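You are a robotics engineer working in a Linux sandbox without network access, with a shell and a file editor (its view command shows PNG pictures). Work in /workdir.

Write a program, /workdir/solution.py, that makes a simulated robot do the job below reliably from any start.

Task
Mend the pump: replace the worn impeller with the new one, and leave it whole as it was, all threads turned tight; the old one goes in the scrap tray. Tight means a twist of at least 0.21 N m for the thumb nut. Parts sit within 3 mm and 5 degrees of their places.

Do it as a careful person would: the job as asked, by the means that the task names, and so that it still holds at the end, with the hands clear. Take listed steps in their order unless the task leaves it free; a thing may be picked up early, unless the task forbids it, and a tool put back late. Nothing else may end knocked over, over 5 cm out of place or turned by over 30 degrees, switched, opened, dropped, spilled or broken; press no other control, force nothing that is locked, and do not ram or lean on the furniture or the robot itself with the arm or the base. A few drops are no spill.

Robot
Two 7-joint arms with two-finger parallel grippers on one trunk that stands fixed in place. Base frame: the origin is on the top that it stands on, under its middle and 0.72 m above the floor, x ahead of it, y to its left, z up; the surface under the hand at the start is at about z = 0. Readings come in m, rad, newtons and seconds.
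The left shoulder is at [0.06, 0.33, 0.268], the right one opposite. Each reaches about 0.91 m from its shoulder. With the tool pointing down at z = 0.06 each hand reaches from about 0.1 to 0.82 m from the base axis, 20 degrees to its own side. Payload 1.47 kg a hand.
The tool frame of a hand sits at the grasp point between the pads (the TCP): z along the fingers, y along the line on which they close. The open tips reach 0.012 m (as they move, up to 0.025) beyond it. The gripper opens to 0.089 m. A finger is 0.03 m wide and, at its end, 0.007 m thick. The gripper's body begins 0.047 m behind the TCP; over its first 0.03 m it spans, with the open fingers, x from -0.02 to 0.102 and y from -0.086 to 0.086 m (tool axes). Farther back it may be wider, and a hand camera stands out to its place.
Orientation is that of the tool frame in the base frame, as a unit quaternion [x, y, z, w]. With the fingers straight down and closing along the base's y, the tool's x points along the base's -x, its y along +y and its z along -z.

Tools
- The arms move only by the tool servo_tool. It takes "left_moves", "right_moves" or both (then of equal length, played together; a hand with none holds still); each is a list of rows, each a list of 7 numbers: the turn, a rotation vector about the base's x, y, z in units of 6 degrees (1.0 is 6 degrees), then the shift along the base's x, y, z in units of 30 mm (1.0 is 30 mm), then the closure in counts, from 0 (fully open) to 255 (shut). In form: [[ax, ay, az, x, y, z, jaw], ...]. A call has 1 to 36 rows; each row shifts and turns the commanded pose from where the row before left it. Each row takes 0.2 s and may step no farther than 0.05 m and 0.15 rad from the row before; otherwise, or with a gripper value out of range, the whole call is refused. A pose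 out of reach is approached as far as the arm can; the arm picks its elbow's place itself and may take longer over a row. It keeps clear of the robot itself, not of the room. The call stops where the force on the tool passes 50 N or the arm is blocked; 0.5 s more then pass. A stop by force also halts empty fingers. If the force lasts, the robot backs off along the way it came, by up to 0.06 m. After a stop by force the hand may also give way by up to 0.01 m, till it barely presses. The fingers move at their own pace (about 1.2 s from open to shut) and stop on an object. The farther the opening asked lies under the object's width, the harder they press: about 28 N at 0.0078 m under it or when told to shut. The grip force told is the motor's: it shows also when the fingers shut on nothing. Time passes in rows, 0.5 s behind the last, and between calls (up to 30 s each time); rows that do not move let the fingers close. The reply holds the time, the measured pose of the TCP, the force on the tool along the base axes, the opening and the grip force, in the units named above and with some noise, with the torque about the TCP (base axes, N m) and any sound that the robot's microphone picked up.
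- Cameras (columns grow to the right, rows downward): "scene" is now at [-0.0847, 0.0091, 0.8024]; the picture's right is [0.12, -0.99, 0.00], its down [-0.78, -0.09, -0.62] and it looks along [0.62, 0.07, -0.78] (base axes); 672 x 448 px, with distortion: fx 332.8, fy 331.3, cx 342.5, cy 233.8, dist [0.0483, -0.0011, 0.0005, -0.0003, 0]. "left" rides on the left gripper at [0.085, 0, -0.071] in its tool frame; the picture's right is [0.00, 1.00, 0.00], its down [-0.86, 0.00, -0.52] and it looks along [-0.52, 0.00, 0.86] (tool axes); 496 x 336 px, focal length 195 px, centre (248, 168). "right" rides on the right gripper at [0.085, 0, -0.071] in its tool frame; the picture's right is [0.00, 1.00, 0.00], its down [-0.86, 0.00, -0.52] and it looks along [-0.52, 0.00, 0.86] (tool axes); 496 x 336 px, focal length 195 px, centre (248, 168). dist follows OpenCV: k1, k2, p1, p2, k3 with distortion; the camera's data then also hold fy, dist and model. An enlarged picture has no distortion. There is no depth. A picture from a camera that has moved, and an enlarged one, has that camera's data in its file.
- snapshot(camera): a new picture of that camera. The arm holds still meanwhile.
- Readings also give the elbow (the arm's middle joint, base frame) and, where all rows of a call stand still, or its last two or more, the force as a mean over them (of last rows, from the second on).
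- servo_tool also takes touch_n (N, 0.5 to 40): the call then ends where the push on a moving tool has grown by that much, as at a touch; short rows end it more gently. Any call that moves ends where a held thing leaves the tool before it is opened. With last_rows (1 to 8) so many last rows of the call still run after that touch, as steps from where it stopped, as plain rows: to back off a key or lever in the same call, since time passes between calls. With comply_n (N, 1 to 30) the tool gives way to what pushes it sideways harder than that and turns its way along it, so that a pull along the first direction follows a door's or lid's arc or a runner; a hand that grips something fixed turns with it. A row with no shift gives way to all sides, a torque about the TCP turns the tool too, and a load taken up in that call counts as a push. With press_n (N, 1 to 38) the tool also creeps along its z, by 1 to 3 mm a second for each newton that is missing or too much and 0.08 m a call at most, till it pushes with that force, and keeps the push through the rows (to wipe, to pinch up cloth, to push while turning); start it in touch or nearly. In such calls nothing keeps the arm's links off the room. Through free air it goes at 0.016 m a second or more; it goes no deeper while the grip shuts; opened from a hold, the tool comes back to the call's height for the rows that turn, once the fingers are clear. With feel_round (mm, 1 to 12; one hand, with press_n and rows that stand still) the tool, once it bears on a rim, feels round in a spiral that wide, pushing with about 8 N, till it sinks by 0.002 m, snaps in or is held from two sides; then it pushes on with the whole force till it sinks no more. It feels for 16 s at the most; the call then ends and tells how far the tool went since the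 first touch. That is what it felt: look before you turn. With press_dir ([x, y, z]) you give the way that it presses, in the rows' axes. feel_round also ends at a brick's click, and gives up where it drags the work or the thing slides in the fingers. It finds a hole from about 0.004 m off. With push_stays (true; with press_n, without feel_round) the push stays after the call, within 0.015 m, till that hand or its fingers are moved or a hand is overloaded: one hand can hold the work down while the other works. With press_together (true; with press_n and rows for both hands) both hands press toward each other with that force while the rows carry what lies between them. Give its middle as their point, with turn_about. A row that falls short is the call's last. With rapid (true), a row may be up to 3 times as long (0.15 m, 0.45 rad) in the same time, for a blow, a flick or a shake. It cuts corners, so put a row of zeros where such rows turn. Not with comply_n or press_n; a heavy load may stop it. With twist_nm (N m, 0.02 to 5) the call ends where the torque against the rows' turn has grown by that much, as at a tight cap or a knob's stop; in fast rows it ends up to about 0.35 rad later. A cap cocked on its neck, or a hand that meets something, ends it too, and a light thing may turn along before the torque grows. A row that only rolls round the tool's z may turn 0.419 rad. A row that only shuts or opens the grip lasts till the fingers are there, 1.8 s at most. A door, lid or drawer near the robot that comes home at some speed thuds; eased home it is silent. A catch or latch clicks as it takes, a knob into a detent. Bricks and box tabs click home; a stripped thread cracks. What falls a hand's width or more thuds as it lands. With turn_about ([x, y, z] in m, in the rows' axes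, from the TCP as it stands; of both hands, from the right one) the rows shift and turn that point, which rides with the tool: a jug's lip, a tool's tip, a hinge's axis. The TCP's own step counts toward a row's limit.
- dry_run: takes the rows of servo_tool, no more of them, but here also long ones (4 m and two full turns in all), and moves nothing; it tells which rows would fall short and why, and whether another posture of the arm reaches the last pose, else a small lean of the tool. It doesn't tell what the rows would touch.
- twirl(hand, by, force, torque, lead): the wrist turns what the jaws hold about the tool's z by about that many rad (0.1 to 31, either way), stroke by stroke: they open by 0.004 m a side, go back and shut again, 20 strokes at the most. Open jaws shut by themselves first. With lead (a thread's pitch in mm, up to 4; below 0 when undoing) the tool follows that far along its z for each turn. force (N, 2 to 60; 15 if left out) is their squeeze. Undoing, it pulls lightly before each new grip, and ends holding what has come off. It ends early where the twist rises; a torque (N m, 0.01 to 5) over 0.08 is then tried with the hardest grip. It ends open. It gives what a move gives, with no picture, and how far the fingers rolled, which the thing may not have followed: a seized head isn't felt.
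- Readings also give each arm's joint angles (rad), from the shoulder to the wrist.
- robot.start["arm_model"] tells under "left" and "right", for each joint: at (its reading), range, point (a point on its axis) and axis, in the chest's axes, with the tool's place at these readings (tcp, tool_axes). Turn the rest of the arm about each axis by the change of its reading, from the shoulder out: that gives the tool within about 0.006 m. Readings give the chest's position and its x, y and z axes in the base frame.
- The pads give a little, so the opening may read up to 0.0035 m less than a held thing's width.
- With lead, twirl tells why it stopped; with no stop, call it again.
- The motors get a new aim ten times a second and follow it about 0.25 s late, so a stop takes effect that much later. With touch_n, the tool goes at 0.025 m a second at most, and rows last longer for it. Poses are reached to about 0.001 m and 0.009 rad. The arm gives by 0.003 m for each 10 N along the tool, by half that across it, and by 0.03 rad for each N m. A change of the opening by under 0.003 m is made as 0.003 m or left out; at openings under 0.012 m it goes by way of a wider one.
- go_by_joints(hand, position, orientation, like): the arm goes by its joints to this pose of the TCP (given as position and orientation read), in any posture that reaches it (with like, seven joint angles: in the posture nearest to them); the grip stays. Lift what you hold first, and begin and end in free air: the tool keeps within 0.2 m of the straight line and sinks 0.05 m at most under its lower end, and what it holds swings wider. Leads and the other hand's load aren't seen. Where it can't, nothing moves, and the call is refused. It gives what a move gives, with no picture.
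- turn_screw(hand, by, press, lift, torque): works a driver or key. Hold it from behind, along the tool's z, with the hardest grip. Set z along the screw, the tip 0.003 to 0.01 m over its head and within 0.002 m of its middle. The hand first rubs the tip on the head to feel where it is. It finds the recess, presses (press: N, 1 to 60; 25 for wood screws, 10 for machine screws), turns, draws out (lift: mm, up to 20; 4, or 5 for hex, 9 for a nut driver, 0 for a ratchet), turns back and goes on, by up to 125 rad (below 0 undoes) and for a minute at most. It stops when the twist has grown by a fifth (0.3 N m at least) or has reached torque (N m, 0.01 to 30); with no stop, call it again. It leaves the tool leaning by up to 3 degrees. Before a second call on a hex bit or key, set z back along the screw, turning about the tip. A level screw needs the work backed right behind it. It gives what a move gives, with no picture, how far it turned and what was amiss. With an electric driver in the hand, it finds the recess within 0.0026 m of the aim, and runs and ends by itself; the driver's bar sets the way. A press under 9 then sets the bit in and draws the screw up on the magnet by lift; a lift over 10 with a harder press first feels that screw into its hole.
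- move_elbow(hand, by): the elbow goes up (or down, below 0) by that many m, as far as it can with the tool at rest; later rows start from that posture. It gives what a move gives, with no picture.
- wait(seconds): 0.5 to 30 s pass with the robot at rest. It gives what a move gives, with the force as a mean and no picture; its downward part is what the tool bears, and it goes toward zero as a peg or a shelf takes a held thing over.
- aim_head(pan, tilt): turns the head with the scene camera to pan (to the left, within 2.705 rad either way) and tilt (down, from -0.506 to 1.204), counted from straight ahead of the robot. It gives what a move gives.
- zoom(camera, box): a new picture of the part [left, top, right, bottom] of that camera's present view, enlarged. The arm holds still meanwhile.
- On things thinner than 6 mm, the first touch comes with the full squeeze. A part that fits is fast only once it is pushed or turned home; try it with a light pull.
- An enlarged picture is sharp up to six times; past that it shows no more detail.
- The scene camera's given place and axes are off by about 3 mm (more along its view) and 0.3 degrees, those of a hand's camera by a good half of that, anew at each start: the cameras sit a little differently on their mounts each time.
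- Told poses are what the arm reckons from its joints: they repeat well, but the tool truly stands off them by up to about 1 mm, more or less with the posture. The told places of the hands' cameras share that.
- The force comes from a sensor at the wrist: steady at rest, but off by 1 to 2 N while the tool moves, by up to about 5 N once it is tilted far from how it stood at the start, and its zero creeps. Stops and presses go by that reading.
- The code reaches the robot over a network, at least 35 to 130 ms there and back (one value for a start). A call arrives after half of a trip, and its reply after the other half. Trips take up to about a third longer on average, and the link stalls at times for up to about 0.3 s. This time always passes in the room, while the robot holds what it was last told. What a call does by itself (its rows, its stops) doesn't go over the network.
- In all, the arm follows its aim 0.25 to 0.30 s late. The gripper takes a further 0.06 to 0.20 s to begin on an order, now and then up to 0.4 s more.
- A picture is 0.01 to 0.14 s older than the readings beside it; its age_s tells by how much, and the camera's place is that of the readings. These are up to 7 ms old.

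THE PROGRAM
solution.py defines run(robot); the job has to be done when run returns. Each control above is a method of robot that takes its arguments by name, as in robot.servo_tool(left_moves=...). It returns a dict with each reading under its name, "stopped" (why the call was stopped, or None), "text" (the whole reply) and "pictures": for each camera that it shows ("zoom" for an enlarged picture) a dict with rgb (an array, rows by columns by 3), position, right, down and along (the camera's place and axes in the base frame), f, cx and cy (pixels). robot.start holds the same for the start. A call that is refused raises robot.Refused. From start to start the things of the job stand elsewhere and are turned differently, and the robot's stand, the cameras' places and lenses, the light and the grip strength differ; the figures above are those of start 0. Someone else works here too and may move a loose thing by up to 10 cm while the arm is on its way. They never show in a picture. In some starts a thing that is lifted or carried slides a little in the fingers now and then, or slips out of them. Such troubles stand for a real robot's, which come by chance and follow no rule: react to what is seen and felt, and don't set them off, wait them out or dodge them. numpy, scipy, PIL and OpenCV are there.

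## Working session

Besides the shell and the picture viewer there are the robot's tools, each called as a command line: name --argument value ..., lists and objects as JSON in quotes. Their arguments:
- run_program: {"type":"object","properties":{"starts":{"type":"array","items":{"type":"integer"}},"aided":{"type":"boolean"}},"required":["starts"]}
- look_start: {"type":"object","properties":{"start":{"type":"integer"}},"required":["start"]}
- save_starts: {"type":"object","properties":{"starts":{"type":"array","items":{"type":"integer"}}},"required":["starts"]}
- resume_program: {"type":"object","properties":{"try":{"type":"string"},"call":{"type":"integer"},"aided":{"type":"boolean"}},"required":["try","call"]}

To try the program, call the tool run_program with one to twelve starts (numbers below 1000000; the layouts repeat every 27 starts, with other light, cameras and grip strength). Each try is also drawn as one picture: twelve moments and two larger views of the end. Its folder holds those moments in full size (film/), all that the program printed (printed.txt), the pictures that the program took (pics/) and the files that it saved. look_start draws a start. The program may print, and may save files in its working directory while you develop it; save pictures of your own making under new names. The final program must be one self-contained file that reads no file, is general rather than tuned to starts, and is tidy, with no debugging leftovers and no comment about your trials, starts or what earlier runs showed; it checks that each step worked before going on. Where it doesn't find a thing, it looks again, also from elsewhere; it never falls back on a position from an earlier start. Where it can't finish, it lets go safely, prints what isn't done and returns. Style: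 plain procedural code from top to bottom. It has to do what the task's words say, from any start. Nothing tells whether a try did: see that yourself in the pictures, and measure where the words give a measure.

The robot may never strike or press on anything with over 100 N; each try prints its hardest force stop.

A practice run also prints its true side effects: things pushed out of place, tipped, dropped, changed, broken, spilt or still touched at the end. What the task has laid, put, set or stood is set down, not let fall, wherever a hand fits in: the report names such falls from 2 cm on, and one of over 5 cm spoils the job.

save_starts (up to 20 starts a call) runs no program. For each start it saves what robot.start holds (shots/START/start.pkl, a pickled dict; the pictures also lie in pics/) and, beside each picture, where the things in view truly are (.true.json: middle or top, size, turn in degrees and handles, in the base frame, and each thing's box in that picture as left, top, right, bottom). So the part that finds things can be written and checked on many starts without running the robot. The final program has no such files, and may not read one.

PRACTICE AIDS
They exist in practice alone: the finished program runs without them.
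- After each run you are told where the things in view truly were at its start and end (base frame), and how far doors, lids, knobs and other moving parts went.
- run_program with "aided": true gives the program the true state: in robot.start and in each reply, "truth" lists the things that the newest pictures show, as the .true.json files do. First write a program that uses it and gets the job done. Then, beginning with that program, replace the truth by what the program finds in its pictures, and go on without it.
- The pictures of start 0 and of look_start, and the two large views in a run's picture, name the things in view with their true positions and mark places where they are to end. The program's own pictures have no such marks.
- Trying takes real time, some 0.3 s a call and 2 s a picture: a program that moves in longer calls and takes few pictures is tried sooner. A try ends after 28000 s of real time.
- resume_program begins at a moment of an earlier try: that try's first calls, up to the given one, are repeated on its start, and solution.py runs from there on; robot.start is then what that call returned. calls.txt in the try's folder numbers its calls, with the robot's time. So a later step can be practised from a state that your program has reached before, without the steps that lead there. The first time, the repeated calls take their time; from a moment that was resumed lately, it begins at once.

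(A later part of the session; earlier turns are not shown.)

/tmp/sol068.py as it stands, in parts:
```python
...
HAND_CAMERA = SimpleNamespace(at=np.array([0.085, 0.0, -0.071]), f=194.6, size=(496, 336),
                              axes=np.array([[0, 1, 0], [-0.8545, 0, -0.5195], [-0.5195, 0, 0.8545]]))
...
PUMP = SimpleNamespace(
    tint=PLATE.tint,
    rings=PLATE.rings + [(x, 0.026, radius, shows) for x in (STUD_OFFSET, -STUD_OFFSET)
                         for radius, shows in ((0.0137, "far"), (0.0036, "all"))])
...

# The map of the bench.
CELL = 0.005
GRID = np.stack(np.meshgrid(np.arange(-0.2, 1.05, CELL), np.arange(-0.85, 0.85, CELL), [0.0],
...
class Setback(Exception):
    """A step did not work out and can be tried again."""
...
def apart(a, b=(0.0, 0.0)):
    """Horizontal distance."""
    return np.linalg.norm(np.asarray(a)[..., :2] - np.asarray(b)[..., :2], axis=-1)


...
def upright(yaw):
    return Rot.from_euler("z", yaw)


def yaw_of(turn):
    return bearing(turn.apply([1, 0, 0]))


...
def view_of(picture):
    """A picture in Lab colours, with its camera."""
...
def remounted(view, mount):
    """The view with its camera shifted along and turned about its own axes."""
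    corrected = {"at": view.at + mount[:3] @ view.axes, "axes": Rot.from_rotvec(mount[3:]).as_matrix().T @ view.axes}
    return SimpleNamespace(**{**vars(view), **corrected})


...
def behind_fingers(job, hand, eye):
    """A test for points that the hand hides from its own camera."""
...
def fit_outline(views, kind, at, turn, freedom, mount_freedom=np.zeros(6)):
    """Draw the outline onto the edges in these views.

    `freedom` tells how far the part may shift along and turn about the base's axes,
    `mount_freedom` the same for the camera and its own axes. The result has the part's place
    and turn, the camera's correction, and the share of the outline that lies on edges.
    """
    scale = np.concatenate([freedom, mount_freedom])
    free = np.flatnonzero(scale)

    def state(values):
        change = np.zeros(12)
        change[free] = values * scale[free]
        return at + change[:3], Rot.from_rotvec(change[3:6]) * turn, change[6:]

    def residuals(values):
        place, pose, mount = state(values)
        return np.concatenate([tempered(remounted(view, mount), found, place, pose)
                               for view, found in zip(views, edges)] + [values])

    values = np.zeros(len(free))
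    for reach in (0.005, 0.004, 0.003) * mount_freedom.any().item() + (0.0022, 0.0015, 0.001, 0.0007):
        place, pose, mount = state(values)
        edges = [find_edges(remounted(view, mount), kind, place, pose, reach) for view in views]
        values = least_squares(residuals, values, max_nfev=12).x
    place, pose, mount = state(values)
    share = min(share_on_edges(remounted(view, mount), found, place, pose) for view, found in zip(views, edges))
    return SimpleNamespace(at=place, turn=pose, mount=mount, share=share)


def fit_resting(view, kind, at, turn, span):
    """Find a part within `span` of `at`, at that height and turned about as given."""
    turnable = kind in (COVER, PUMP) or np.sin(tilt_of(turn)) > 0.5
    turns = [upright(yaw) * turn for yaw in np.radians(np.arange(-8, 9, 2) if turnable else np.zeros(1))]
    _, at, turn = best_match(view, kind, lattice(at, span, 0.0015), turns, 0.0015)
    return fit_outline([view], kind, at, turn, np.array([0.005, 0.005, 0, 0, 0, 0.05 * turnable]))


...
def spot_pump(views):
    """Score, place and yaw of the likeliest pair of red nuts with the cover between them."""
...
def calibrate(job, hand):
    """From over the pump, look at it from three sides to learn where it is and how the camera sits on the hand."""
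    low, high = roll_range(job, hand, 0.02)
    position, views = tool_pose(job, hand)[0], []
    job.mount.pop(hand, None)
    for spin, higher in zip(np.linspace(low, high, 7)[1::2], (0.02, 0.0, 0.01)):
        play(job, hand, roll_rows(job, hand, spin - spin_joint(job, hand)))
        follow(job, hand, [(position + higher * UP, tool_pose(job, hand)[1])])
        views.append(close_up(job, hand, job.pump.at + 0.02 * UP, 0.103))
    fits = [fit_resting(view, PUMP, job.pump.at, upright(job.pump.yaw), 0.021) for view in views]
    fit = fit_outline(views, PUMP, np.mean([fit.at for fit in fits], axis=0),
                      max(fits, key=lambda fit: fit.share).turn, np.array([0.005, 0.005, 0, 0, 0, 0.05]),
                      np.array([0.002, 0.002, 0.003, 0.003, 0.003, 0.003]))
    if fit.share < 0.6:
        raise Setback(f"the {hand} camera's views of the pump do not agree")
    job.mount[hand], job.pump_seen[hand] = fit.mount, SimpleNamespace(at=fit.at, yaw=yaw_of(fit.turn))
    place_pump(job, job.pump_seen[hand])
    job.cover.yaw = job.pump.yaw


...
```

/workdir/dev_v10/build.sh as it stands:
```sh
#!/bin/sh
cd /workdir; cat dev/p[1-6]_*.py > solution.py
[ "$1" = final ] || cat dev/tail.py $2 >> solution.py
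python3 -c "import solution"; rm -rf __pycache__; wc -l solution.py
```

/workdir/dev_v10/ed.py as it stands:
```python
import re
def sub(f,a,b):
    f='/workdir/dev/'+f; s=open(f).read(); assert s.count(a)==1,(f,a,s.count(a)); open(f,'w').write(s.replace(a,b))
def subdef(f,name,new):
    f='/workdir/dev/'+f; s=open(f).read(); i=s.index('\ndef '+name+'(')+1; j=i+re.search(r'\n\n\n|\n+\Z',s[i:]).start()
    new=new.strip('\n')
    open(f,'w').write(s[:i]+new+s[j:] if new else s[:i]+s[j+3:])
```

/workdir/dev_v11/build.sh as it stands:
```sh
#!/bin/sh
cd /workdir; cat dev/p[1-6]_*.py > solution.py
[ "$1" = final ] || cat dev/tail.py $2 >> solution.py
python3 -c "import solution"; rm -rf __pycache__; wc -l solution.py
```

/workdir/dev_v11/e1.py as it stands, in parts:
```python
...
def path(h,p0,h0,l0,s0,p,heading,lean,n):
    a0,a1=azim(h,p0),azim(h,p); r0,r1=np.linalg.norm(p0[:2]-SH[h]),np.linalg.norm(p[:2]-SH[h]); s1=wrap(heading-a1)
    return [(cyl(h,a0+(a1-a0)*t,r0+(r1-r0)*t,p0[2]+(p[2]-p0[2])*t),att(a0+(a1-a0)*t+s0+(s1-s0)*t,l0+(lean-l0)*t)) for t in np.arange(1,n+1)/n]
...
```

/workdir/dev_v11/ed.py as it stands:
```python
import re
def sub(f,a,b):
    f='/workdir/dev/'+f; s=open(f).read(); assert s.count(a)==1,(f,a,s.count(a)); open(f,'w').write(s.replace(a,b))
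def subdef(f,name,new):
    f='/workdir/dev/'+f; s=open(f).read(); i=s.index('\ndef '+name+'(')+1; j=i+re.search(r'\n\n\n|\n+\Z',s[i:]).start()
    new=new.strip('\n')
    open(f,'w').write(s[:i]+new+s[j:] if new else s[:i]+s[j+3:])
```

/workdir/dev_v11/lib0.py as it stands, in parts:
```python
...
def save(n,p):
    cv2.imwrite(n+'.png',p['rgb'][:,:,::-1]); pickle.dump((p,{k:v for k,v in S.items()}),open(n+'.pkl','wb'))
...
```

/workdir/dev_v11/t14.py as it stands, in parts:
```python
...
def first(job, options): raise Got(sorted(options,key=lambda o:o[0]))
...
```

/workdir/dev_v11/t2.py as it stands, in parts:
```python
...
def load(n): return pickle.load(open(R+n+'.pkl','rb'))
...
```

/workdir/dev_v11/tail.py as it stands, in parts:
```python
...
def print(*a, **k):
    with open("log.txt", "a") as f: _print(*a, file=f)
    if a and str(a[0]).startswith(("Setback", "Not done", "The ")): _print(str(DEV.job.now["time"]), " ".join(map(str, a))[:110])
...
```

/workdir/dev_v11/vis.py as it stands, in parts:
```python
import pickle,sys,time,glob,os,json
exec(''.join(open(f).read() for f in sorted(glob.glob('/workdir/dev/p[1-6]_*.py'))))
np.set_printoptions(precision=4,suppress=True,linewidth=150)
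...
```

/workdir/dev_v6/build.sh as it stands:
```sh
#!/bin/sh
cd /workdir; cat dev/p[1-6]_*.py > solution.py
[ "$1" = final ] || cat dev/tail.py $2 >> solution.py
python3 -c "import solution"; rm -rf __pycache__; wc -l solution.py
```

View /tmp/cal856.png

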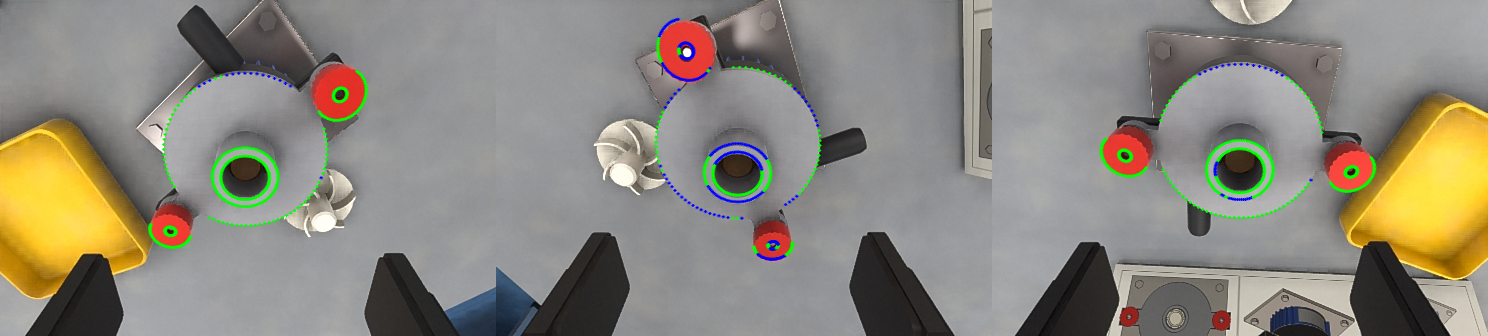

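```bash
cd /tmp && cat > cal2.py <<'E'
import sys,json,glob,os,numpy as np,cv2; sys.path.insert(0,'/tmp')
from multiprocessing import Pool
from PIL import Image
from types import SimpleNamespace
from scipy.spatial.transform import Rotation as Rot
src=open('/tmp/sol068.py').read()
old='(0.005, 0.004, 0.003) * mount_freedom.any().item()'
assert src.count(old)==1
V={}
for k,new in dict(old='(0.005, 0.004, 0.003)',w7='(0.007, 0.005, 0.004, 0.003)',w9='(0.009, 0.007, 0.005, 0.004, 0.003)',w12='(0.012, 0.009, 0.007, 0.005, 0.004, 0.003)').items():
    g={}; exec(src.replace(old,new+' * mount_freedom.any().item()'),g); V[k]=SimpleNamespace(**g)
S=V['old']
def view(f,extra):
    d=json.load(open(f[:-3]+'json')); d['rgb']=np.array(Image.open(f).convert('RGB')); v=S.view_of(d)
    turn=Rot.from_matrix(v.axes.T@S.HAND_CAMERA.axes); pos=v.at-turn.apply(S.HAND_CAMERA.at)
    job=SimpleNamespace(now={'h_position':pos,'h_orientation':turn.as_quat(),'h_gripper_width':0.0888})
    v.hidden=S.behind_fingers(job,'h',v.at); return S.remounted(v,extra)
key=lambda f:int(os.path.basename(f).split('_')[0])
def case(a):
    files,seed=a; cv2.setNumThreads(1)
    rng=np.random.default_rng(seed); extra=np.r_[rng.normal(0,.002,3),rng.normal(0,.003,3)]*(seed>0)
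    views=[view(f,extra) for f in files]
    sc,at,yaw=S.spot_pump(views)
    if at is None: return None
    fits=[S.fit_resting(v,S.PUMP,at,S.upright(yaw),.021) for v in views]
    out=[]
    for k,M in V.items():
        fit=M.fit_outline(views,M.PUMP,np.mean([f.at for f in fits],0),max(fits,key=lambda f:f.share).turn,np.array([.005,.005,0,0,0,.05]),np.array([.002,.002,.003,.003,.003,.003]))
        out.append([fit.share,*fit.at[:2]])
    return seed,files[0],np.array(out)
cases=[]
for d in sorted(glob.glob('/workdir/runs/06[38]_start*')):
    z=sorted(glob.glob(d+'/pics/*_zoom.png'),key=key)
    for g in range(4 if d.endswith('856') else 2):
        t=z[3*g:3*g+3]
        if key(t[2])-key(t[0])<14: cases+=[(t,0),(t,len(cases)+1),(t,len(cases)+2)]
with Pool(min(os.cpu_count(),8)) as p: R=[r for r in p.map(case,cases) if r]
for tag,sel in (('real',[r for r in R if r[0]==0]),('extra error',[r for r in R if r[0]])):
    A=np.array([r[2] for r in sel]); print(tag,len(A))
    for i,k in enumerate(V):
        ok=(A[:,0,0]>.8)&(A[:,i,0]>.8)
        print('  ',k,'share<0.6:',(A[:,i,0]<.6).sum(),'0.6-0.8:',((A[:,i,0]>=.6)&(A[:,i,0]<.8)).sum(),'max shift vs old mm',(abs(A[ok,i,1:]-A[ok,0,1:]).max()*1000).round(2))
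for r in R:
    if r[0]==0 and r[2][:,0].min()<.8: print(r[1][14:],r[2].round(4).tolist())
E
nproc; time OMP_NUM_THREADS=1 OPENBLAS_NUM_THREADS=1 timeout 560 python3 cal2.py
```

```text
2
real 50
   old share<0.6: 3 0.6-0.8: 0 max shift vs old mm 0.0
   w7 share<0.6: 3 0.6-0.8: 0 max shift vs old mm 0.0
   w9 share<0.6: 3 0.6-0.8: 0 max shift vs old mm 0.0
   w12 share<0.6: 3 0.6-0.8: 0 max shift vs old mm 0.0
extra error 100
   old share<0.6: 12 0.6-0.8: 0 max shift vs old mm 0.0
   w7 share<0.6: 7 0.6-0.8: 0 max shift vs old mm 0.0
   w9 share<0.6: 6 0.6-0.8: 0 max shift vs old mm 0.0
   w12 share<0.6: 6 0.6-0.8: 0 max shift vs old mm 0.0
068_start856/pics/055_zoom.png [[0.4088, 0.5497, 0.062], [0.4088, 0.5497, 0.062], [0.4088, 0.5497, 0.062], [0.4088, 0.5497, 0.062]]
068_start856/pics/091_zoom.png [[0.4193, 0.5496, 0.0619], [0.4214, 0.5496, 0.0619], [0.4214, 0.5496, 0.0619], [0.4214, 0.5496, 0.0619]]
068_start856/pics/126_zoom.png [[0.3845, 0.5498, 0.0621], [0.3845, 0.5498, 0.0621], [0.3824, 0.5498, 0.0621], [0.3845, 0.5498, 0.0621]]
real	2m32.819s
user	4m46.363s
sys	0m12.048s
```

```bash
cd /tmp && cat > cal3.py <<'E'
exec(open('/tmp/cal.py').read().split('ims=[]')[0])
np.set_printoptions(precision=2,suppress=True)
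for g in (1,2,3):
    views=[view(f) for f in z[3*g:3*g+3]]
    print('cam',[(v.at*1000).round(1).tolist() for v in views],[round(json.load(open(f[:-3]+'json')).get('age_s',-1),2) for f in z[3*g:3*g+3]])
    # each view alone: camera shift with the pump held at its true place
    for v in views:
        f0=S.fit_resting(v,S.PUMP,np.array([.55,.06,.072]),S.upright(0.),.021)
        f=S.fit_outline([v],S.PUMP,f0.at,f0.turn,np.array([.01,.01,.01,0,0,.05]))
        print('   alone',f.at*1000,'shift in camera axes',v.axes@(np.array([.55,.06,.072])-f.at)*1000,'yaw %.2f'%np.degrees(S.yaw_of(f.turn)),'share %.2f'%f.share)
    pre=np.r_[np.mean([v.axes@(np.array([.55,.06,.072])-S.fit_outline([v],S.PUMP,(f0:=S.fit_resting(v,S.PUMP,np.array([.55,.06,.072]),S.upright(0.),.021)).at,f0.turn,np.array([.01,.01,.01,0,0,.05])).at) for v in views],0),0,0,0]
    fit=S.fit_outline([S.remounted(v,pre) for v in views],S.PUMP,np.array([.55,.06,.072]),S.upright(0.),np.array([.005,.005,0,0,0,.05]),np.array([.002,.002,.003,.003,.003,.003]))
    print('   joint from there',fit.at*1000,(pre+fit.mount)*1000,'%.2f'%fit.share)
E
python3 cal3.py
```

```text
cam [[492.5, -3.8, 272.7], [628.0, 30.4, 252.4], [541.2, 145.5, 262.0]] [0.09, 0.09, 0.08]
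   alone [549.22  58.19  68.7 ] shift in camera axes [ 0.6   3.3  -1.86] yaw 0.07 share 0.96
   alone [552.07  63.44  68.96] shift in camera axes [ 3.95  2.19 -2.22] yaw 0.29 share 0.91
   alone [547.39  64.77  68.64] shift in camera axes [ 2.19  6.   -0.29] yaw 0.53 share 0.91
   joint from there [549.66  61.96  72.  ] [ 1.93  3.76 -1.24 -2.55  0.63  0.46] 0.41
cam [[493.6, -5.0, 270.5], [629.1, 28.3, 249.4], [545.1, 144.2, 259.7]] [0.08, 0.07, 0.08]
   alone [549.37  58.14  68.72] shift in camera axes [ 0.78  3.25 -1.87] yaw 0.07 share 0.96
   alone [552.03  63.13  69.2 ] shift in camera axes [ 3.65  2.11 -2.  ] yaw 0.23 share 0.92
   alone [547.19  64.65  68.87] shift in camera axes [ 2.5   5.74 -0.24] yaw 0.56 share 0.91
   joint from there [549.59  61.87  72.  ] [ 2.04  3.64 -1.15 -2.27  0.9   0.58] 0.43
cam [[491.7, -3.5, 271.3], [628.1, 29.8, 251.4], [540.9, 144.4, 260.2]] [0.09, 0.09, 0.08]
   alone [549.31  58.46  68.6 ] shift in camera axes [ 0.55  3.13 -2.08] yaw 0.10 share 0.96
   alone [552.14  63.35  69.06] shift in camera axes [ 3.91  2.19 -2.11] yaw 0.25 share 0.93
   alone [547.62  64.78  68.76] shift in camera axes [ 1.91  5.94 -0.18] yaw 0.52 share 0.93
   joint from there [549.84  62.05  72.  ] [ 1.87  3.7  -1.25 -2.51  0.59  0.45] 0.38
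```

```bash
cd /workdir && python3 - <<'E'
import sys,glob; sys.path.insert(0,'/workdir/dev')
from ed import *
import os
def where(t): return [os.path.basename(f) for f in glob.glob('/workdir/dev/p[1-6]_*.py') if t in open(f).read()][0]
a='    for reach in (0.005, 0.004, 0.003) * mount_freedom.any().item() + (0.0022, 0.0015, 0.001, 0.0007):\n'
sub(where(a),a,'    for reach in EDGE_REACHES[EDGE_REACHES < 0.0025 + 3 * mount_freedom[0]]:\n')
a='# The map of the bench.\n'
sub(where(a),a,'''# How far from an outline its edges are sought, round by round; the less sure the camera, the wider the first.
EDGE_REACHES = np.array([8, 5, 4, 3, 2.2, 1.5, 1, 0.7]) / 1000

'''+a)
a='''    if fit.share < 0.6:
        raise Setback(f"the {hand} camera's views'''
sub(where(a),a,'''    checks = [fit_resting(remounted(view, fit.mount), PUMP, fit.at, fit.turn, 0.003) for view in views]
    if any(check.share < 0.6 or apart(check.at, fit.at) > 0.002 for check in checks):
        raise Setback(f"the {hand} camera's views''')
E
dev/build.sh final && awk 'length>120' solution.py; cp solution.py /tmp/sol069.py; diff /tmp/sol068.py solution.py
cd /tmp && python3 - <<'E'
s=open('cal2.py').read()
a=s.index("src=open"); b=s.index("def view")
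s=s[:a]+"import sol068 as O, sol069 as S\n"+s[b:]
a=s.index("    out=[]"); b=s.index("cases=[]")
s=s[:a]+'''    F=[M.fit_outline(views,M.PUMP,np.mean([f.at for f in fits],0),max(fits,key=lambda f:f.share).turn,np.array([.005,.005,0,0,0,.05]),np.array([.002,.002,.003,.003,.003,.003])) for M in (O,S)]
    fit=F[1]; C=[S.fit_resting(S.remounted(v,fit.mount),S.PUMP,fit.at,fit.turn,.003) for v in views]
    return seed,files[0],np.array([F[0].share,fit.share,min(c.share for c in C),1000*max(S.apart(c.at,fit.at) for c in C),1000*S.apart(F[0].at,fit.at)])
'''+s[b:s.index("for tag,sel")]+'''
for tag,sel in (('real',[r for r in R if r[0]==0]),('extra',[r for r in R if r[0]])):
    A=np.array([r[2] for r in sel]); print(tag,len(A),'old rejects',(A[:,0]<.6).sum(),'new rejects',((A[:,2]<.6)|(A[:,3]>2)).sum(),'min check share',A[:,2].min().round(2),'miss mm pct50/90/max',np.percentile(A[:,3],[50,90,100]).round(2),'shift where old ok',A[A[:,0]>.6,4].max().round(2))
for r in R:
    if r[2][:3].min()<.7 or r[2][3]>1.5: print(r[0],r[1][14:],r[2].round(2))
'''
open('cal4.py','w').write(s)
E
OMP_NUM_THREADS=1 OPENBLAS_NUM_THREADS=1 timeout 560 python3 cal4.py
```

```text
1744 solution.py
93a94,96
> # How far from an outline its edges are sought, round by round; the less sure the camera, the wider the first.
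> EDGE_REACHES = np.array([8, 5, 4, 3, 2.2, 1.5, 1, 0.7]) / 1000
> 
634c637
<     for reach in (0.005, 0.004, 0.003) * mount_freedom.any().item() + (0.0022, 0.0015, 0.001, 0.0007):
---
>     for reach in EDGE_REACHES[EDGE_REACHES < 0.0025 + 3 * mount_freedom[0]]:
1278c1281,1282
<     if fit.share < 0.6:
---
>     checks = [fit_resting(remounted(view, fit.mount), PUMP, fit.at, fit.turn, 0.003) for view in views]
>     if any(check.share < 0.6 or apart(check.at, fit.at) > 0.002 for check in checks):
real 50 old rejects 3 new rejects 0 min check share 0.88 miss mm pct50/90/max [0.1  0.21 1.35] shift where old ok 0.0
extra 100 old rejects 12 new rejects 1 min check share 0.88 miss mm pct50/90/max [0.1  0.22 6.31] shift where old ok 0.0
13 063_start787/pics/024_zoom.png [0.21 0.92 0.92 0.13 0.79]
26 063_start791/pics/026_zoom.png [0.21 0.92 0.93 0.18 4.07]
55 063_start803/pics/027_zoom.png [0.22 0.92 0.9  0.1  3.92]
100 068_start846/pics/054_zoom.png [0.22 0.87 0.88 0.17 2.75]
101 068_start846/pics/054_zoom.png [0.5  0.88 0.88 0.14 0.39]
125 068_start853/pics/055_zoom.png [0.19 0.94 0.95 0.16 3.47]
0 068_start856/pics/055_zoom.png [0.41 0.41 0.92 1.32 0.  ]
136 068_start856/pics/055_zoom.png [0.17 0.42 0.92 1.33 3.31]
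137 068_start856/pics/055_zoom.png [0.41 0.4  0.92 1.31 0.  ]
0 068_start856/pics/091_zoom.png [0.42 0.42 0.91 1.16 0.  ]
139 068_start856/pics/091_zoom.png [0.43 0.43 0.91 1.1  0.  ]
140 068_start856/pics/091_zoom.png [0.53 0.54 0.91 1.15 0.  ]
0 068_start856/pics/126_zoom.png [0.38 0.38 0.92 1.35 0.  ]
142 068_start856/pics/126_zoom.png [0.15 0.23 0.93 6.31 2.41]
143 068_start856/pics/126_zoom.png [0.38 0.39 0.92 1.37 0.  ]
```

```bash
cd /workdir && cp -r dev dev_v12 && cp solution.py dev_v12/solution_final_069.py && md5sum solution.py && grep -c -i -E "debug|DEV\b|imwrite|pickle|truth|open\(" solution.py
```

```text
6b743de022039a768de1c4bf84340903  solution.py
0
```

run_program --starts '[856,860,861,863,864,866,868,871,875,877,878,884]'

```text
start 856: the program ran to its end; ended at 1234 s after 725 calls; force stops 0; side effects: none; picture: runs/069_start856/film.png
truly, at the start (base frame, m): new impeller middle [0.55, 0.164, 0.02], turned -124.0 degrees; pump cover middle [0.55, 0.06, 0.09], turned 180.0 degrees; thumb nut middle [0.618, 0.06, 0.089], turned 180.0 degrees; thumb nut middle [0.482, 0.06, 0.089], turned 180.0 degrees; scrap top [0.751, 0.001, 0.004], turned 161.0 degrees; leaflet middle [0.632, -0.218, 0.133], turned -179.0 degrees
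truly, at the end (base frame, m): new impeller middle [0.55, 0.059, 0.074], turned -135.0 degrees; pump cover middle [0.358, 0.17, 0.018], turned -180.0 degrees; thumb nut middle [0.64, 0.257, 0.009], turned -109.0 degrees; thumb nut middle [0.403, 0.02, 0.009], turned 11.0 degrees; worn impeller middle [0.757, -0.005, 0.024], turned -165.0 degrees; scrap top [0.751, 0.001, 0.004], turned 161.0 degrees
Setback: the new impeller does not sit right
Setback: the new impeller does not lift
Setback: the fingers caught on the new impeller
Setback: the new impeller does not sit right
Setback: the new impeller does not lift
Setback: the new impeller does not sit right
Setback: the new impeller does not sit right
Setback: the new impeller does not lift
Not done: fit the new impeller; fit the cover; fit and tighten the first nut; fit and tighten the second nut

start 860: the program ran to its end; ended at 804 s after 467 calls; force stops 0; side effects: none; picture: runs/069_start860/film.png
truly, at the start (base frame, m): new impeller middle [0.632, 0.173, 0.02], turned 13.0 degrees; pump cover middle [0.55, 0.06, 0.09], turned 180.0 degrees; thumb nut middle [0.618, 0.06, 0.089], turned 180.0 degrees; thumb nut middle [0.482, 0.06, 0.089], turned 180.0 degrees; scrap top [0.766, 0.008, 0.004], turned -83.0 degrees; leaflet middle [0.639, -0.273, 0.133], turned 174.0 degrees; scrap tray middle [0.766, 0.008, 0.018], turned -83.0 degrees
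truly, at the end (base frame, m): pump cover middle [0.549, 0.06, 0.09], turned -180.0 degrees; thumb nut middle [0.618, 0.06, 0.089], turned -56.0 degrees; thumb nut middle [0.482, 0.06, 0.089], turned -3.0 degrees; worn impeller middle [0.77, 0.003, 0.024], turned -164.0 degrees; scrap top [0.766, 0.008, 0.004], turned -83.0 degrees
The pump is mended.

start 861: the program ran to its end; ended at 1086 s after 585 calls; force stops 0; side effects: none; picture: runs/069_start861/film.png
truly, at the start (base frame, m): new impeller middle [0.262, 0.405, 0.02], turned -11.0 degrees; pump cover middle [0.24, 0.255, 0.09], turned -135.0 degrees; thumb nut middle [0.288, 0.303, 0.089], turned -135.0 degrees; thumb nut middle [0.192, 0.207, 0.089], turned -135.0 degrees; worn impeller middle [0.24, 0.255, 0.072], turned -135.0 degrees; scrap top [0.481, 0.325, 0.004], turned -135.0 degrees; leaflet middle [0.505, 0.085, 0.133], turned -135.0 degrees; scrap tray middle [0.481, 0.325, 0.018], turned -135.0 degrees
truly, at the end (base frame, m): new impeller middle [0.241, 0.254, 0.072], turned -17.0 degrees; pump cover middle [0.24, 0.255, 0.09], turned -135.0 degrees; thumb nut middle [0.288, 0.303, 0.089], turned 90.0 degrees; thumb nut middle [0.192, 0.207, 0.089], turned -65.0 degrees; worn impeller middle [0.48, 0.331, 0.024], turned -180.0 degrees; scrap top [0.481, 0.325, 0.004], turned -135.0 degrees
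Setback: the new impeller slipped out of the fingers
The pump is mended.

start 863: the program ran to its end; ended at 906 s after 499 calls; force stops 0; side effects: none; picture: runs/069_start863/film.png
truly, at the start (base frame, m): new impeller middle [0.501, 0.228, 0.02], turned 25.0 degrees; pump cover middle [0.45, 0.06, 0.09], turned -180.0 degrees; thumb nut middle [0.518, 0.06, 0.089], turned -180.0 degrees; thumb nut middle [0.382, 0.06, 0.089], turned -180.0 degrees; worn impeller middle [0.45, 0.06, 0.072], turned -180.0 degrees; scrap top [0.67, -0.06, 0.004], turned -180.0 degrees; leaflet middle [0.576, -0.291, 0.133], turned 178.0 degrees
truly, at the end (base frame, m): new impeller middle [0.45, 0.06, 0.072], turned 28.0 degrees; pump cover middle [0.45, 0.06, 0.09], turned 180.0 degrees; thumb nut middle [0.518, 0.06, 0.089], turned -147.0 degrees; thumb nut middle [0.382, 0.06, 0.089], turned -15.0 degrees; worn impeller middle [0.675, -0.061, 0.024], turned -180.0 degrees; scrap top [0.67, -0.06, 0.004], turned -180.0 degrees
The pump is mended.

start 864: the program ran to its end; ended at 760 s after 468 calls; force stops 0; side effects: none; picture: runs/069_start864/film.png
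truly, at the start (base frame, m): new impeller middle [0.669, 0.108, 0.02], turned -52.0 degrees; pump cover middle [0.45, 0.06, 0.09], turned 180.0 degrees; thumb nut middle [0.518, 0.06, 0.089], turned 180.0 degrees; thumb nut middle [0.382, 0.06, 0.089], turned 180.0 degrees; worn impeller middle [0.45, 0.06, 0.072], turned 180.0 degrees; scrap top [0.67, -0.06, 0.004], turned 180.0 degrees; leaflet middle [0.646, -0.262, 0.133], turned 180.0 degrees; scrap tray middle [0.67, -0.06, 0.018], turned 180.0 degrees
truly, at the end (base frame, m): new impeller middle [0.45, 0.06, 0.072], turned -53.0 degrees; pump cover middle [0.45, 0.061, 0.09], turned 180.0 degrees; thumb nut middle [0.518, 0.06, 0.089], turned -141.0 degrees; thumb nut middle [0.382, 0.06, 0.089], turned -10.0 degrees; worn impeller middle [0.675, -0.061, 0.024], turned 180.0 degrees; scrap top [0.67, -0.06, 0.004], turned 180.0 degrees
The pump is mended.

start 866: the program ran to its end; ended at 848 s after 550 calls; force stops 0; side effects: none; picture: runs/069_start866/film.png
truly, at the start (base frame, m): new impeller middle [0.09, 0.17, 0.02], turned 156.0 degrees; pump cover middle [0.24, 0.05, 0.09], turned -90.0 degrees; thumb nut middle [0.24, 0.118, 0.089], turned -90.0 degrees; thumb nut middle [0.24, -0.018, 0.089], turned -90.0 degrees; worn impeller middle [0.24, 0.05, 0.072], turned -90.0 degrees; scrap top [0.297, 0.228, 0.004], turned 166.0 degrees; leaflet middle [0.552, 0.134, 0.133], turned -100.0 degrees; scrap tray middle [0.297, 0.228, 0.018], turned 166.0 degrees
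truly, at the end (base frame, m): new impeller middle [0.24, 0.05, 0.072], turned 156.0 degrees; pump cover middle [0.24, 0.05, 0.09], turned -90.0 degrees; thumb nut middle [0.24, 0.118, 0.089], turned -140.0 degrees; thumb nut middle [0.24, -0.018, 0.089], turned 114.0 degrees; worn impeller middle [0.295, 0.232, 0.024], turned -91.0 degrees; scrap top [0.297, 0.228, 0.004], turned 166.0 degrees
The pump is mended.

start 868: the program ran to its end; ended at 934 s after 506 calls; force stops 0; side effects: none; picture: runs/069_start868/film.png
truly, at the start (base frame, m): new impeller middle [0.389, 0.39, 0.02], turned -81.0 degrees; pump cover middle [0.311, 0.255, 0.09], turned -135.0 degrees; thumb nut middle [0.359, 0.303, 0.089], turned -135.0 degrees; thumb nut middle [0.263, 0.207, 0.089], turned -135.0 degrees; worn impeller middle [0.311, 0.255, 0.072], turned -135.0 degrees; scrap top [0.551, 0.325, 0.004], turned -135.0 degrees; leaflet middle [0.617, 0.105, 0.133], turned -136.0 degrees; scrap tray middle [0.551, 0.325, 0.018], turned -135.0 degrees
truly, at the end (base frame, m): new impeller middle [0.311, 0.255, 0.072], turned -81.0 degrees; pump cover middle [0.311, 0.254, 0.09], turned -135.0 degrees; thumb nut middle [0.359, 0.303, 0.089], turned 169.0 degrees; thumb nut middle [0.263, 0.207, 0.089], turned 81.0 degrees; worn impeller middle [0.551, 0.326, 0.024], turned -75.0 degrees; scrap top [0.551, 0.325, 0.004], turned -135.0 degrees
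The pump is mended.

start 871: the program ran to its end; ended at 1013 s after 559 calls; force stops 0; side effects: none; picture: runs/069_start871/film.png
truly, at the start (base frame, m): new impeller middle [0.18, 0.316, 0.02], turned -55.0 degrees; pump cover middle [0.311, 0.255, 0.09], turned -135.0 degrees; thumb nut middle [0.359, 0.303, 0.089], turned -135.0 degrees; thumb nut middle [0.263, 0.206, 0.089], turned -135.0 degrees; worn impeller middle [0.311, 0.255, 0.072], turned -135.0 degrees; scrap top [0.472, 0.368, 0.004], turned 89.0 degrees; scrap tray middle [0.472, 0.368, 0.018], turned 89.0 degrees; leaflet middle [0.673, 0.137, 0.133], turned -129.0 degrees
truly, at the end (base frame, m): new impeller middle [0.311, 0.254, 0.072], turned 167.0 degrees; pump cover middle [0.31, 0.255, 0.09], turned -135.0 degrees; thumb nut middle [0.359, 0.303, 0.089], turned 22.0 degrees; thumb nut middle [0.263, 0.206, 0.089], turned 106.0 degrees; worn impeller middle [0.476, 0.369, 0.024], turned -135.0 degrees; scrap top [0.472, 0.368, 0.004], turned 89.0 degrees
Setback: the new impeller slipped out of the fingers
The pump is mended.

start 875: the program ran to its end; ended at 790 s after 481 calls; force stops 0; side effects: none; picture: runs/069_start875/film.png
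truly, at the start (base frame, m): new impeller middle [0.1, 0.108, 0.02], turned 75.0 degrees; pump cover middle [0.19, 0.0, 0.09], turned -90.0 degrees; thumb nut middle [0.19, 0.068, 0.089], turned -90.0 degrees; thumb nut middle [0.19, -0.068, 0.089], turned -90.0 degrees; worn impeller middle [0.19, 0.0, 0.072], turned -90.0 degrees; scrap top [0.263, 0.18, 0.004], turned 33.0 degrees; leaflet middle [0.496, 0.067, 0.133], turned -90.0 degrees; scrap tray middle [0.263, 0.18, 0.018], turned 33.0 degrees
truly, at the end (base frame, m): new impeller middle [0.19, 0.0, 0.072], turned 74.0 degrees; pump cover middle [0.19, 0.0, 0.09], turned -90.0 degrees; thumb nut middle [0.19, 0.068, 0.089], turned 143.0 degrees; thumb nut middle [0.19, -0.068, 0.089], turned 78.0 degrees; worn impeller middle [0.26, 0.182, 0.024], turned -89.0 degrees; scrap top [0.263, 0.18, 0.004], turned 33.0 degrees
The pump is mended.

start 877: the program ran to its end; ended at 854 s after 559 calls; force stops 0; side effects: none; picture: runs/069_start877/film.png
truly, at the start (base frame, m): new impeller middle [0.064, 0.126, 0.02], turned 90.0 degrees; pump cover middle [0.24, 0.05, 0.09], turned -90.0 degrees; thumb nut middle [0.24, 0.118, 0.089], turned -90.0 degrees; thumb nut middle [0.24, -0.018, 0.089], turned -90.0 degrees; worn impeller middle [0.24, 0.05, 0.072], turned -90.0 degrees; scrap top [0.306, 0.207, 0.004], turned -92.0 degrees; leaflet middle [0.521, 0.112, 0.133], turned -87.0 degrees; scrap tray middle [0.306, 0.207, 0.018], turned -92.0 degrees
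truly, at the end (base frame, m): new impeller middle [0.24, 0.05, 0.072], turned 91.0 degrees; pump cover middle [0.239, 0.05, 0.09], turned -90.0 degrees; thumb nut middle [0.24, 0.118, 0.089], turned 81.0 degrees; thumb nut middle [0.24, -0.018, 0.089], turned 110.0 degrees; worn impeller middle [0.305, 0.212, 0.024], turned -90.0 degrees; scrap top [0.306, 0.207, 0.004], turned -92.0 degrees
The pump is mended.

start 878: the program ran to its end; ended at 865 s after 491 calls; force stops 0; side effects: none; picture: runs/069_start878/film.png
truly, at the start (base frame, m): new impeller middle [0.496, -0.266, 0.02], turned -161.0 degrees; pump cover middle [0.29, -0.276, 0.09], turned 135.0 degrees; thumb nut middle [0.338, -0.324, 0.089], turned 135.0 degrees; thumb nut middle [0.242, -0.228, 0.089], turned 135.0 degrees; worn impeller middle [0.29, -0.276, 0.072], turned 135.0 degrees; scrap top [0.361, -0.516, 0.004], turned 135.0 degrees; leaflet middle [0.199, -0.649, 0.133], turned 131.0 degrees; scrap tray middle [0.361, -0.516, 0.018], turned 135.0 degrees
truly, at the end (base frame, m): new impeller middle [0.29, -0.275, 0.072], turned -161.0 degrees; pump cover middle [0.29, -0.275, 0.09], turned 135.0 degrees; thumb nut middle [0.338, -0.324, 0.089], turned 54.0 degrees; thumb nut middle [0.242, -0.228, 0.089], turned -180.0 degrees; worn impeller middle [0.36, -0.515, 0.024], turned 135.0 degrees
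Setback: the left hand fell short
The pump is mended.

start 884: the program ran to its end; ended at 813 s after 482 calls; force stops 0; side effects: none; picture: runs/069_start884/film.png
truly, at the start (base frame, m): new impeller middle [0.096, 0.097, 0.02], turned -85.0 degrees; pump cover middle [0.19, 0.0, 0.09], turned -90.0 degrees; thumb nut middle [0.19, 0.068, 0.089], turned -90.0 degrees; thumb nut middle [0.19, -0.068, 0.089], turned -90.0 degrees; worn impeller middle [0.19, 0.0, 0.072], turned -90.0 degrees; scrap top [0.266, 0.172, 0.004], turned -41.0 degrees; leaflet middle [0.522, 0.169, 0.133], turned -89.0 degrees; scrap tray middle [0.266, 0.172, 0.018], turned -41.0 degrees
truly, at the end (base frame, m): new impeller middle [0.19, 0.0, 0.072], turned -85.0 degrees; pump cover middle [0.19, 0.0, 0.09], turned -90.0 degrees; thumb nut middle [0.19, 0.068, 0.089], turned 169.0 degrees; thumb nut middle [0.19, -0.068, 0.089], turned -16.0 degrees; worn impeller middle [0.265, 0.167, 0.024], turned -75.0 degrees; scrap top [0.266, 0.172, 0.004], turned -41.0 degrees
The pump is mended.
```

```bash
cd /workdir && python3 - <<'E'
import glob,os
from PIL import Image,ImageDraw
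key=lambda f:int(os.path.basename(f).split('_')[0])
z=sorted(glob.glob('runs/069_start856/pics/*_zoom.png'),key=key)[9:]
w,h,c=266,180,6
S=Image.new('RGB',(c*w,h*((len(z)+c-1)//c)))
for i,f in enumerate(z):
    im=Image.open(f).convert('RGB').resize((w,h)); ImageDraw.Draw(im).text((3,3),f'{key(f)}',fill=(255,255,0)); S.paste(im,((i%c)*w,(i//c)*h))
S.save('/tmp/f856.png')
E
grep -E "zoom|snapshot" runs/069_start856/calls.txt | awk '{printf "%s %s %s; ",$1,$2,$4}'; ls runs/069_start856/pics | grep -v zoom | grep png | tr '\n' ' '; cat runs/069_start856/pics/$(ls runs/069_start856/pics | grep zoom.json | sort -n | tail -1) | head -c 900
```

```text
10 23.1 snapshot; 23 41.7 zoom; 27 45.2 zoom; 31 48.6 zoom; 47 74.3 zoom; 51 78.1 zoom; 55 81.6 zoom; 67 102.5 zoom; 135 217.7 zoom; 202 325.8 zoom; 224 357.0 zoom; 240 379.4 snapshot; 243 381.2 snapshot; 250 393.8 zoom; 251 393.9 snapshot; 256 397.6 zoom; 270 419.7 zoom; 285 445.4 zoom; 291 451.1 snapshot; 295 454.7 zoom; 299 462.8 zoom; 304 473.6 zoom; 308 497.6 zoom; 312 516.5 zoom; 316 524.6 zoom; 321 540.5 zoom; 347 582.5 snapshot; 352 587.2 zoom; 355 591.8 snapshot; 359 594.3 zoom; 363 602.5 zoom; 368 618.4 zoom; 385 644.0 zoom; 402 670.6 zoom; 405 674.9 snapshot; 409 677.5 zoom; 413 685.6 zoom; 417 700.7 zoom; 437 733.5 snapshot; 442 738.5 zoom; 445 743.0 snapshot; 449 745.6 zoom; 453 753.7 zoom; 458 770.5 zoom; 472 792.8 zoom; 487 818.5 zoom; 493 825.2 snapshot; 498 829.1 zoom; 502 837.2 zoom; 507 846.5 zoom; 512 865.2 zoom; 516 878.1 zoom; 521 887.0 zoom; 525 902.7 zoom; 555 947.6 snapshot; 562 954.2 zoom; 577 978.2 zoom; 590 1001.0 zoom; 596 1006.3 snapshot; 601 1010.1 zoom; 606 1019.3 zoom; 611 1028.4 zoom; 616 1046.5 zoom; 620 1059.2 zoom; 625 1068.1 zoom; 630 1084.6 zoom; 649 1116.4 snapshot; 654 1120.8 zoom; 670 1144.8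 zoom; 684 1169.7 zoom; 691 1177.2 snapshot; 696 1180.7 zoom; 701 1189.7 zoom; 706 1206.2 zoom; 000_left.png 000_right.png 000_scene.png 012_scene.png 275_left.png 278_left.png 286_left.png 329_left.png 389_left.png 397_left.png 449_left.png 483_left.png 491_left.png 541_left.png 605_left.png 648_left.png 703_left.png 746_left.png {"position": [0.6093, -0.0002, 0.2494], "right": [-0.7069, -0.7073, 0.0025], "down": [-0.6065, 0.608, 0.5124], "along": [-0.3639, 0.3607, -0.8587], "f": 567.8, "cx": 248.0, "cy": 213.2, "age_s": 0.077}
```

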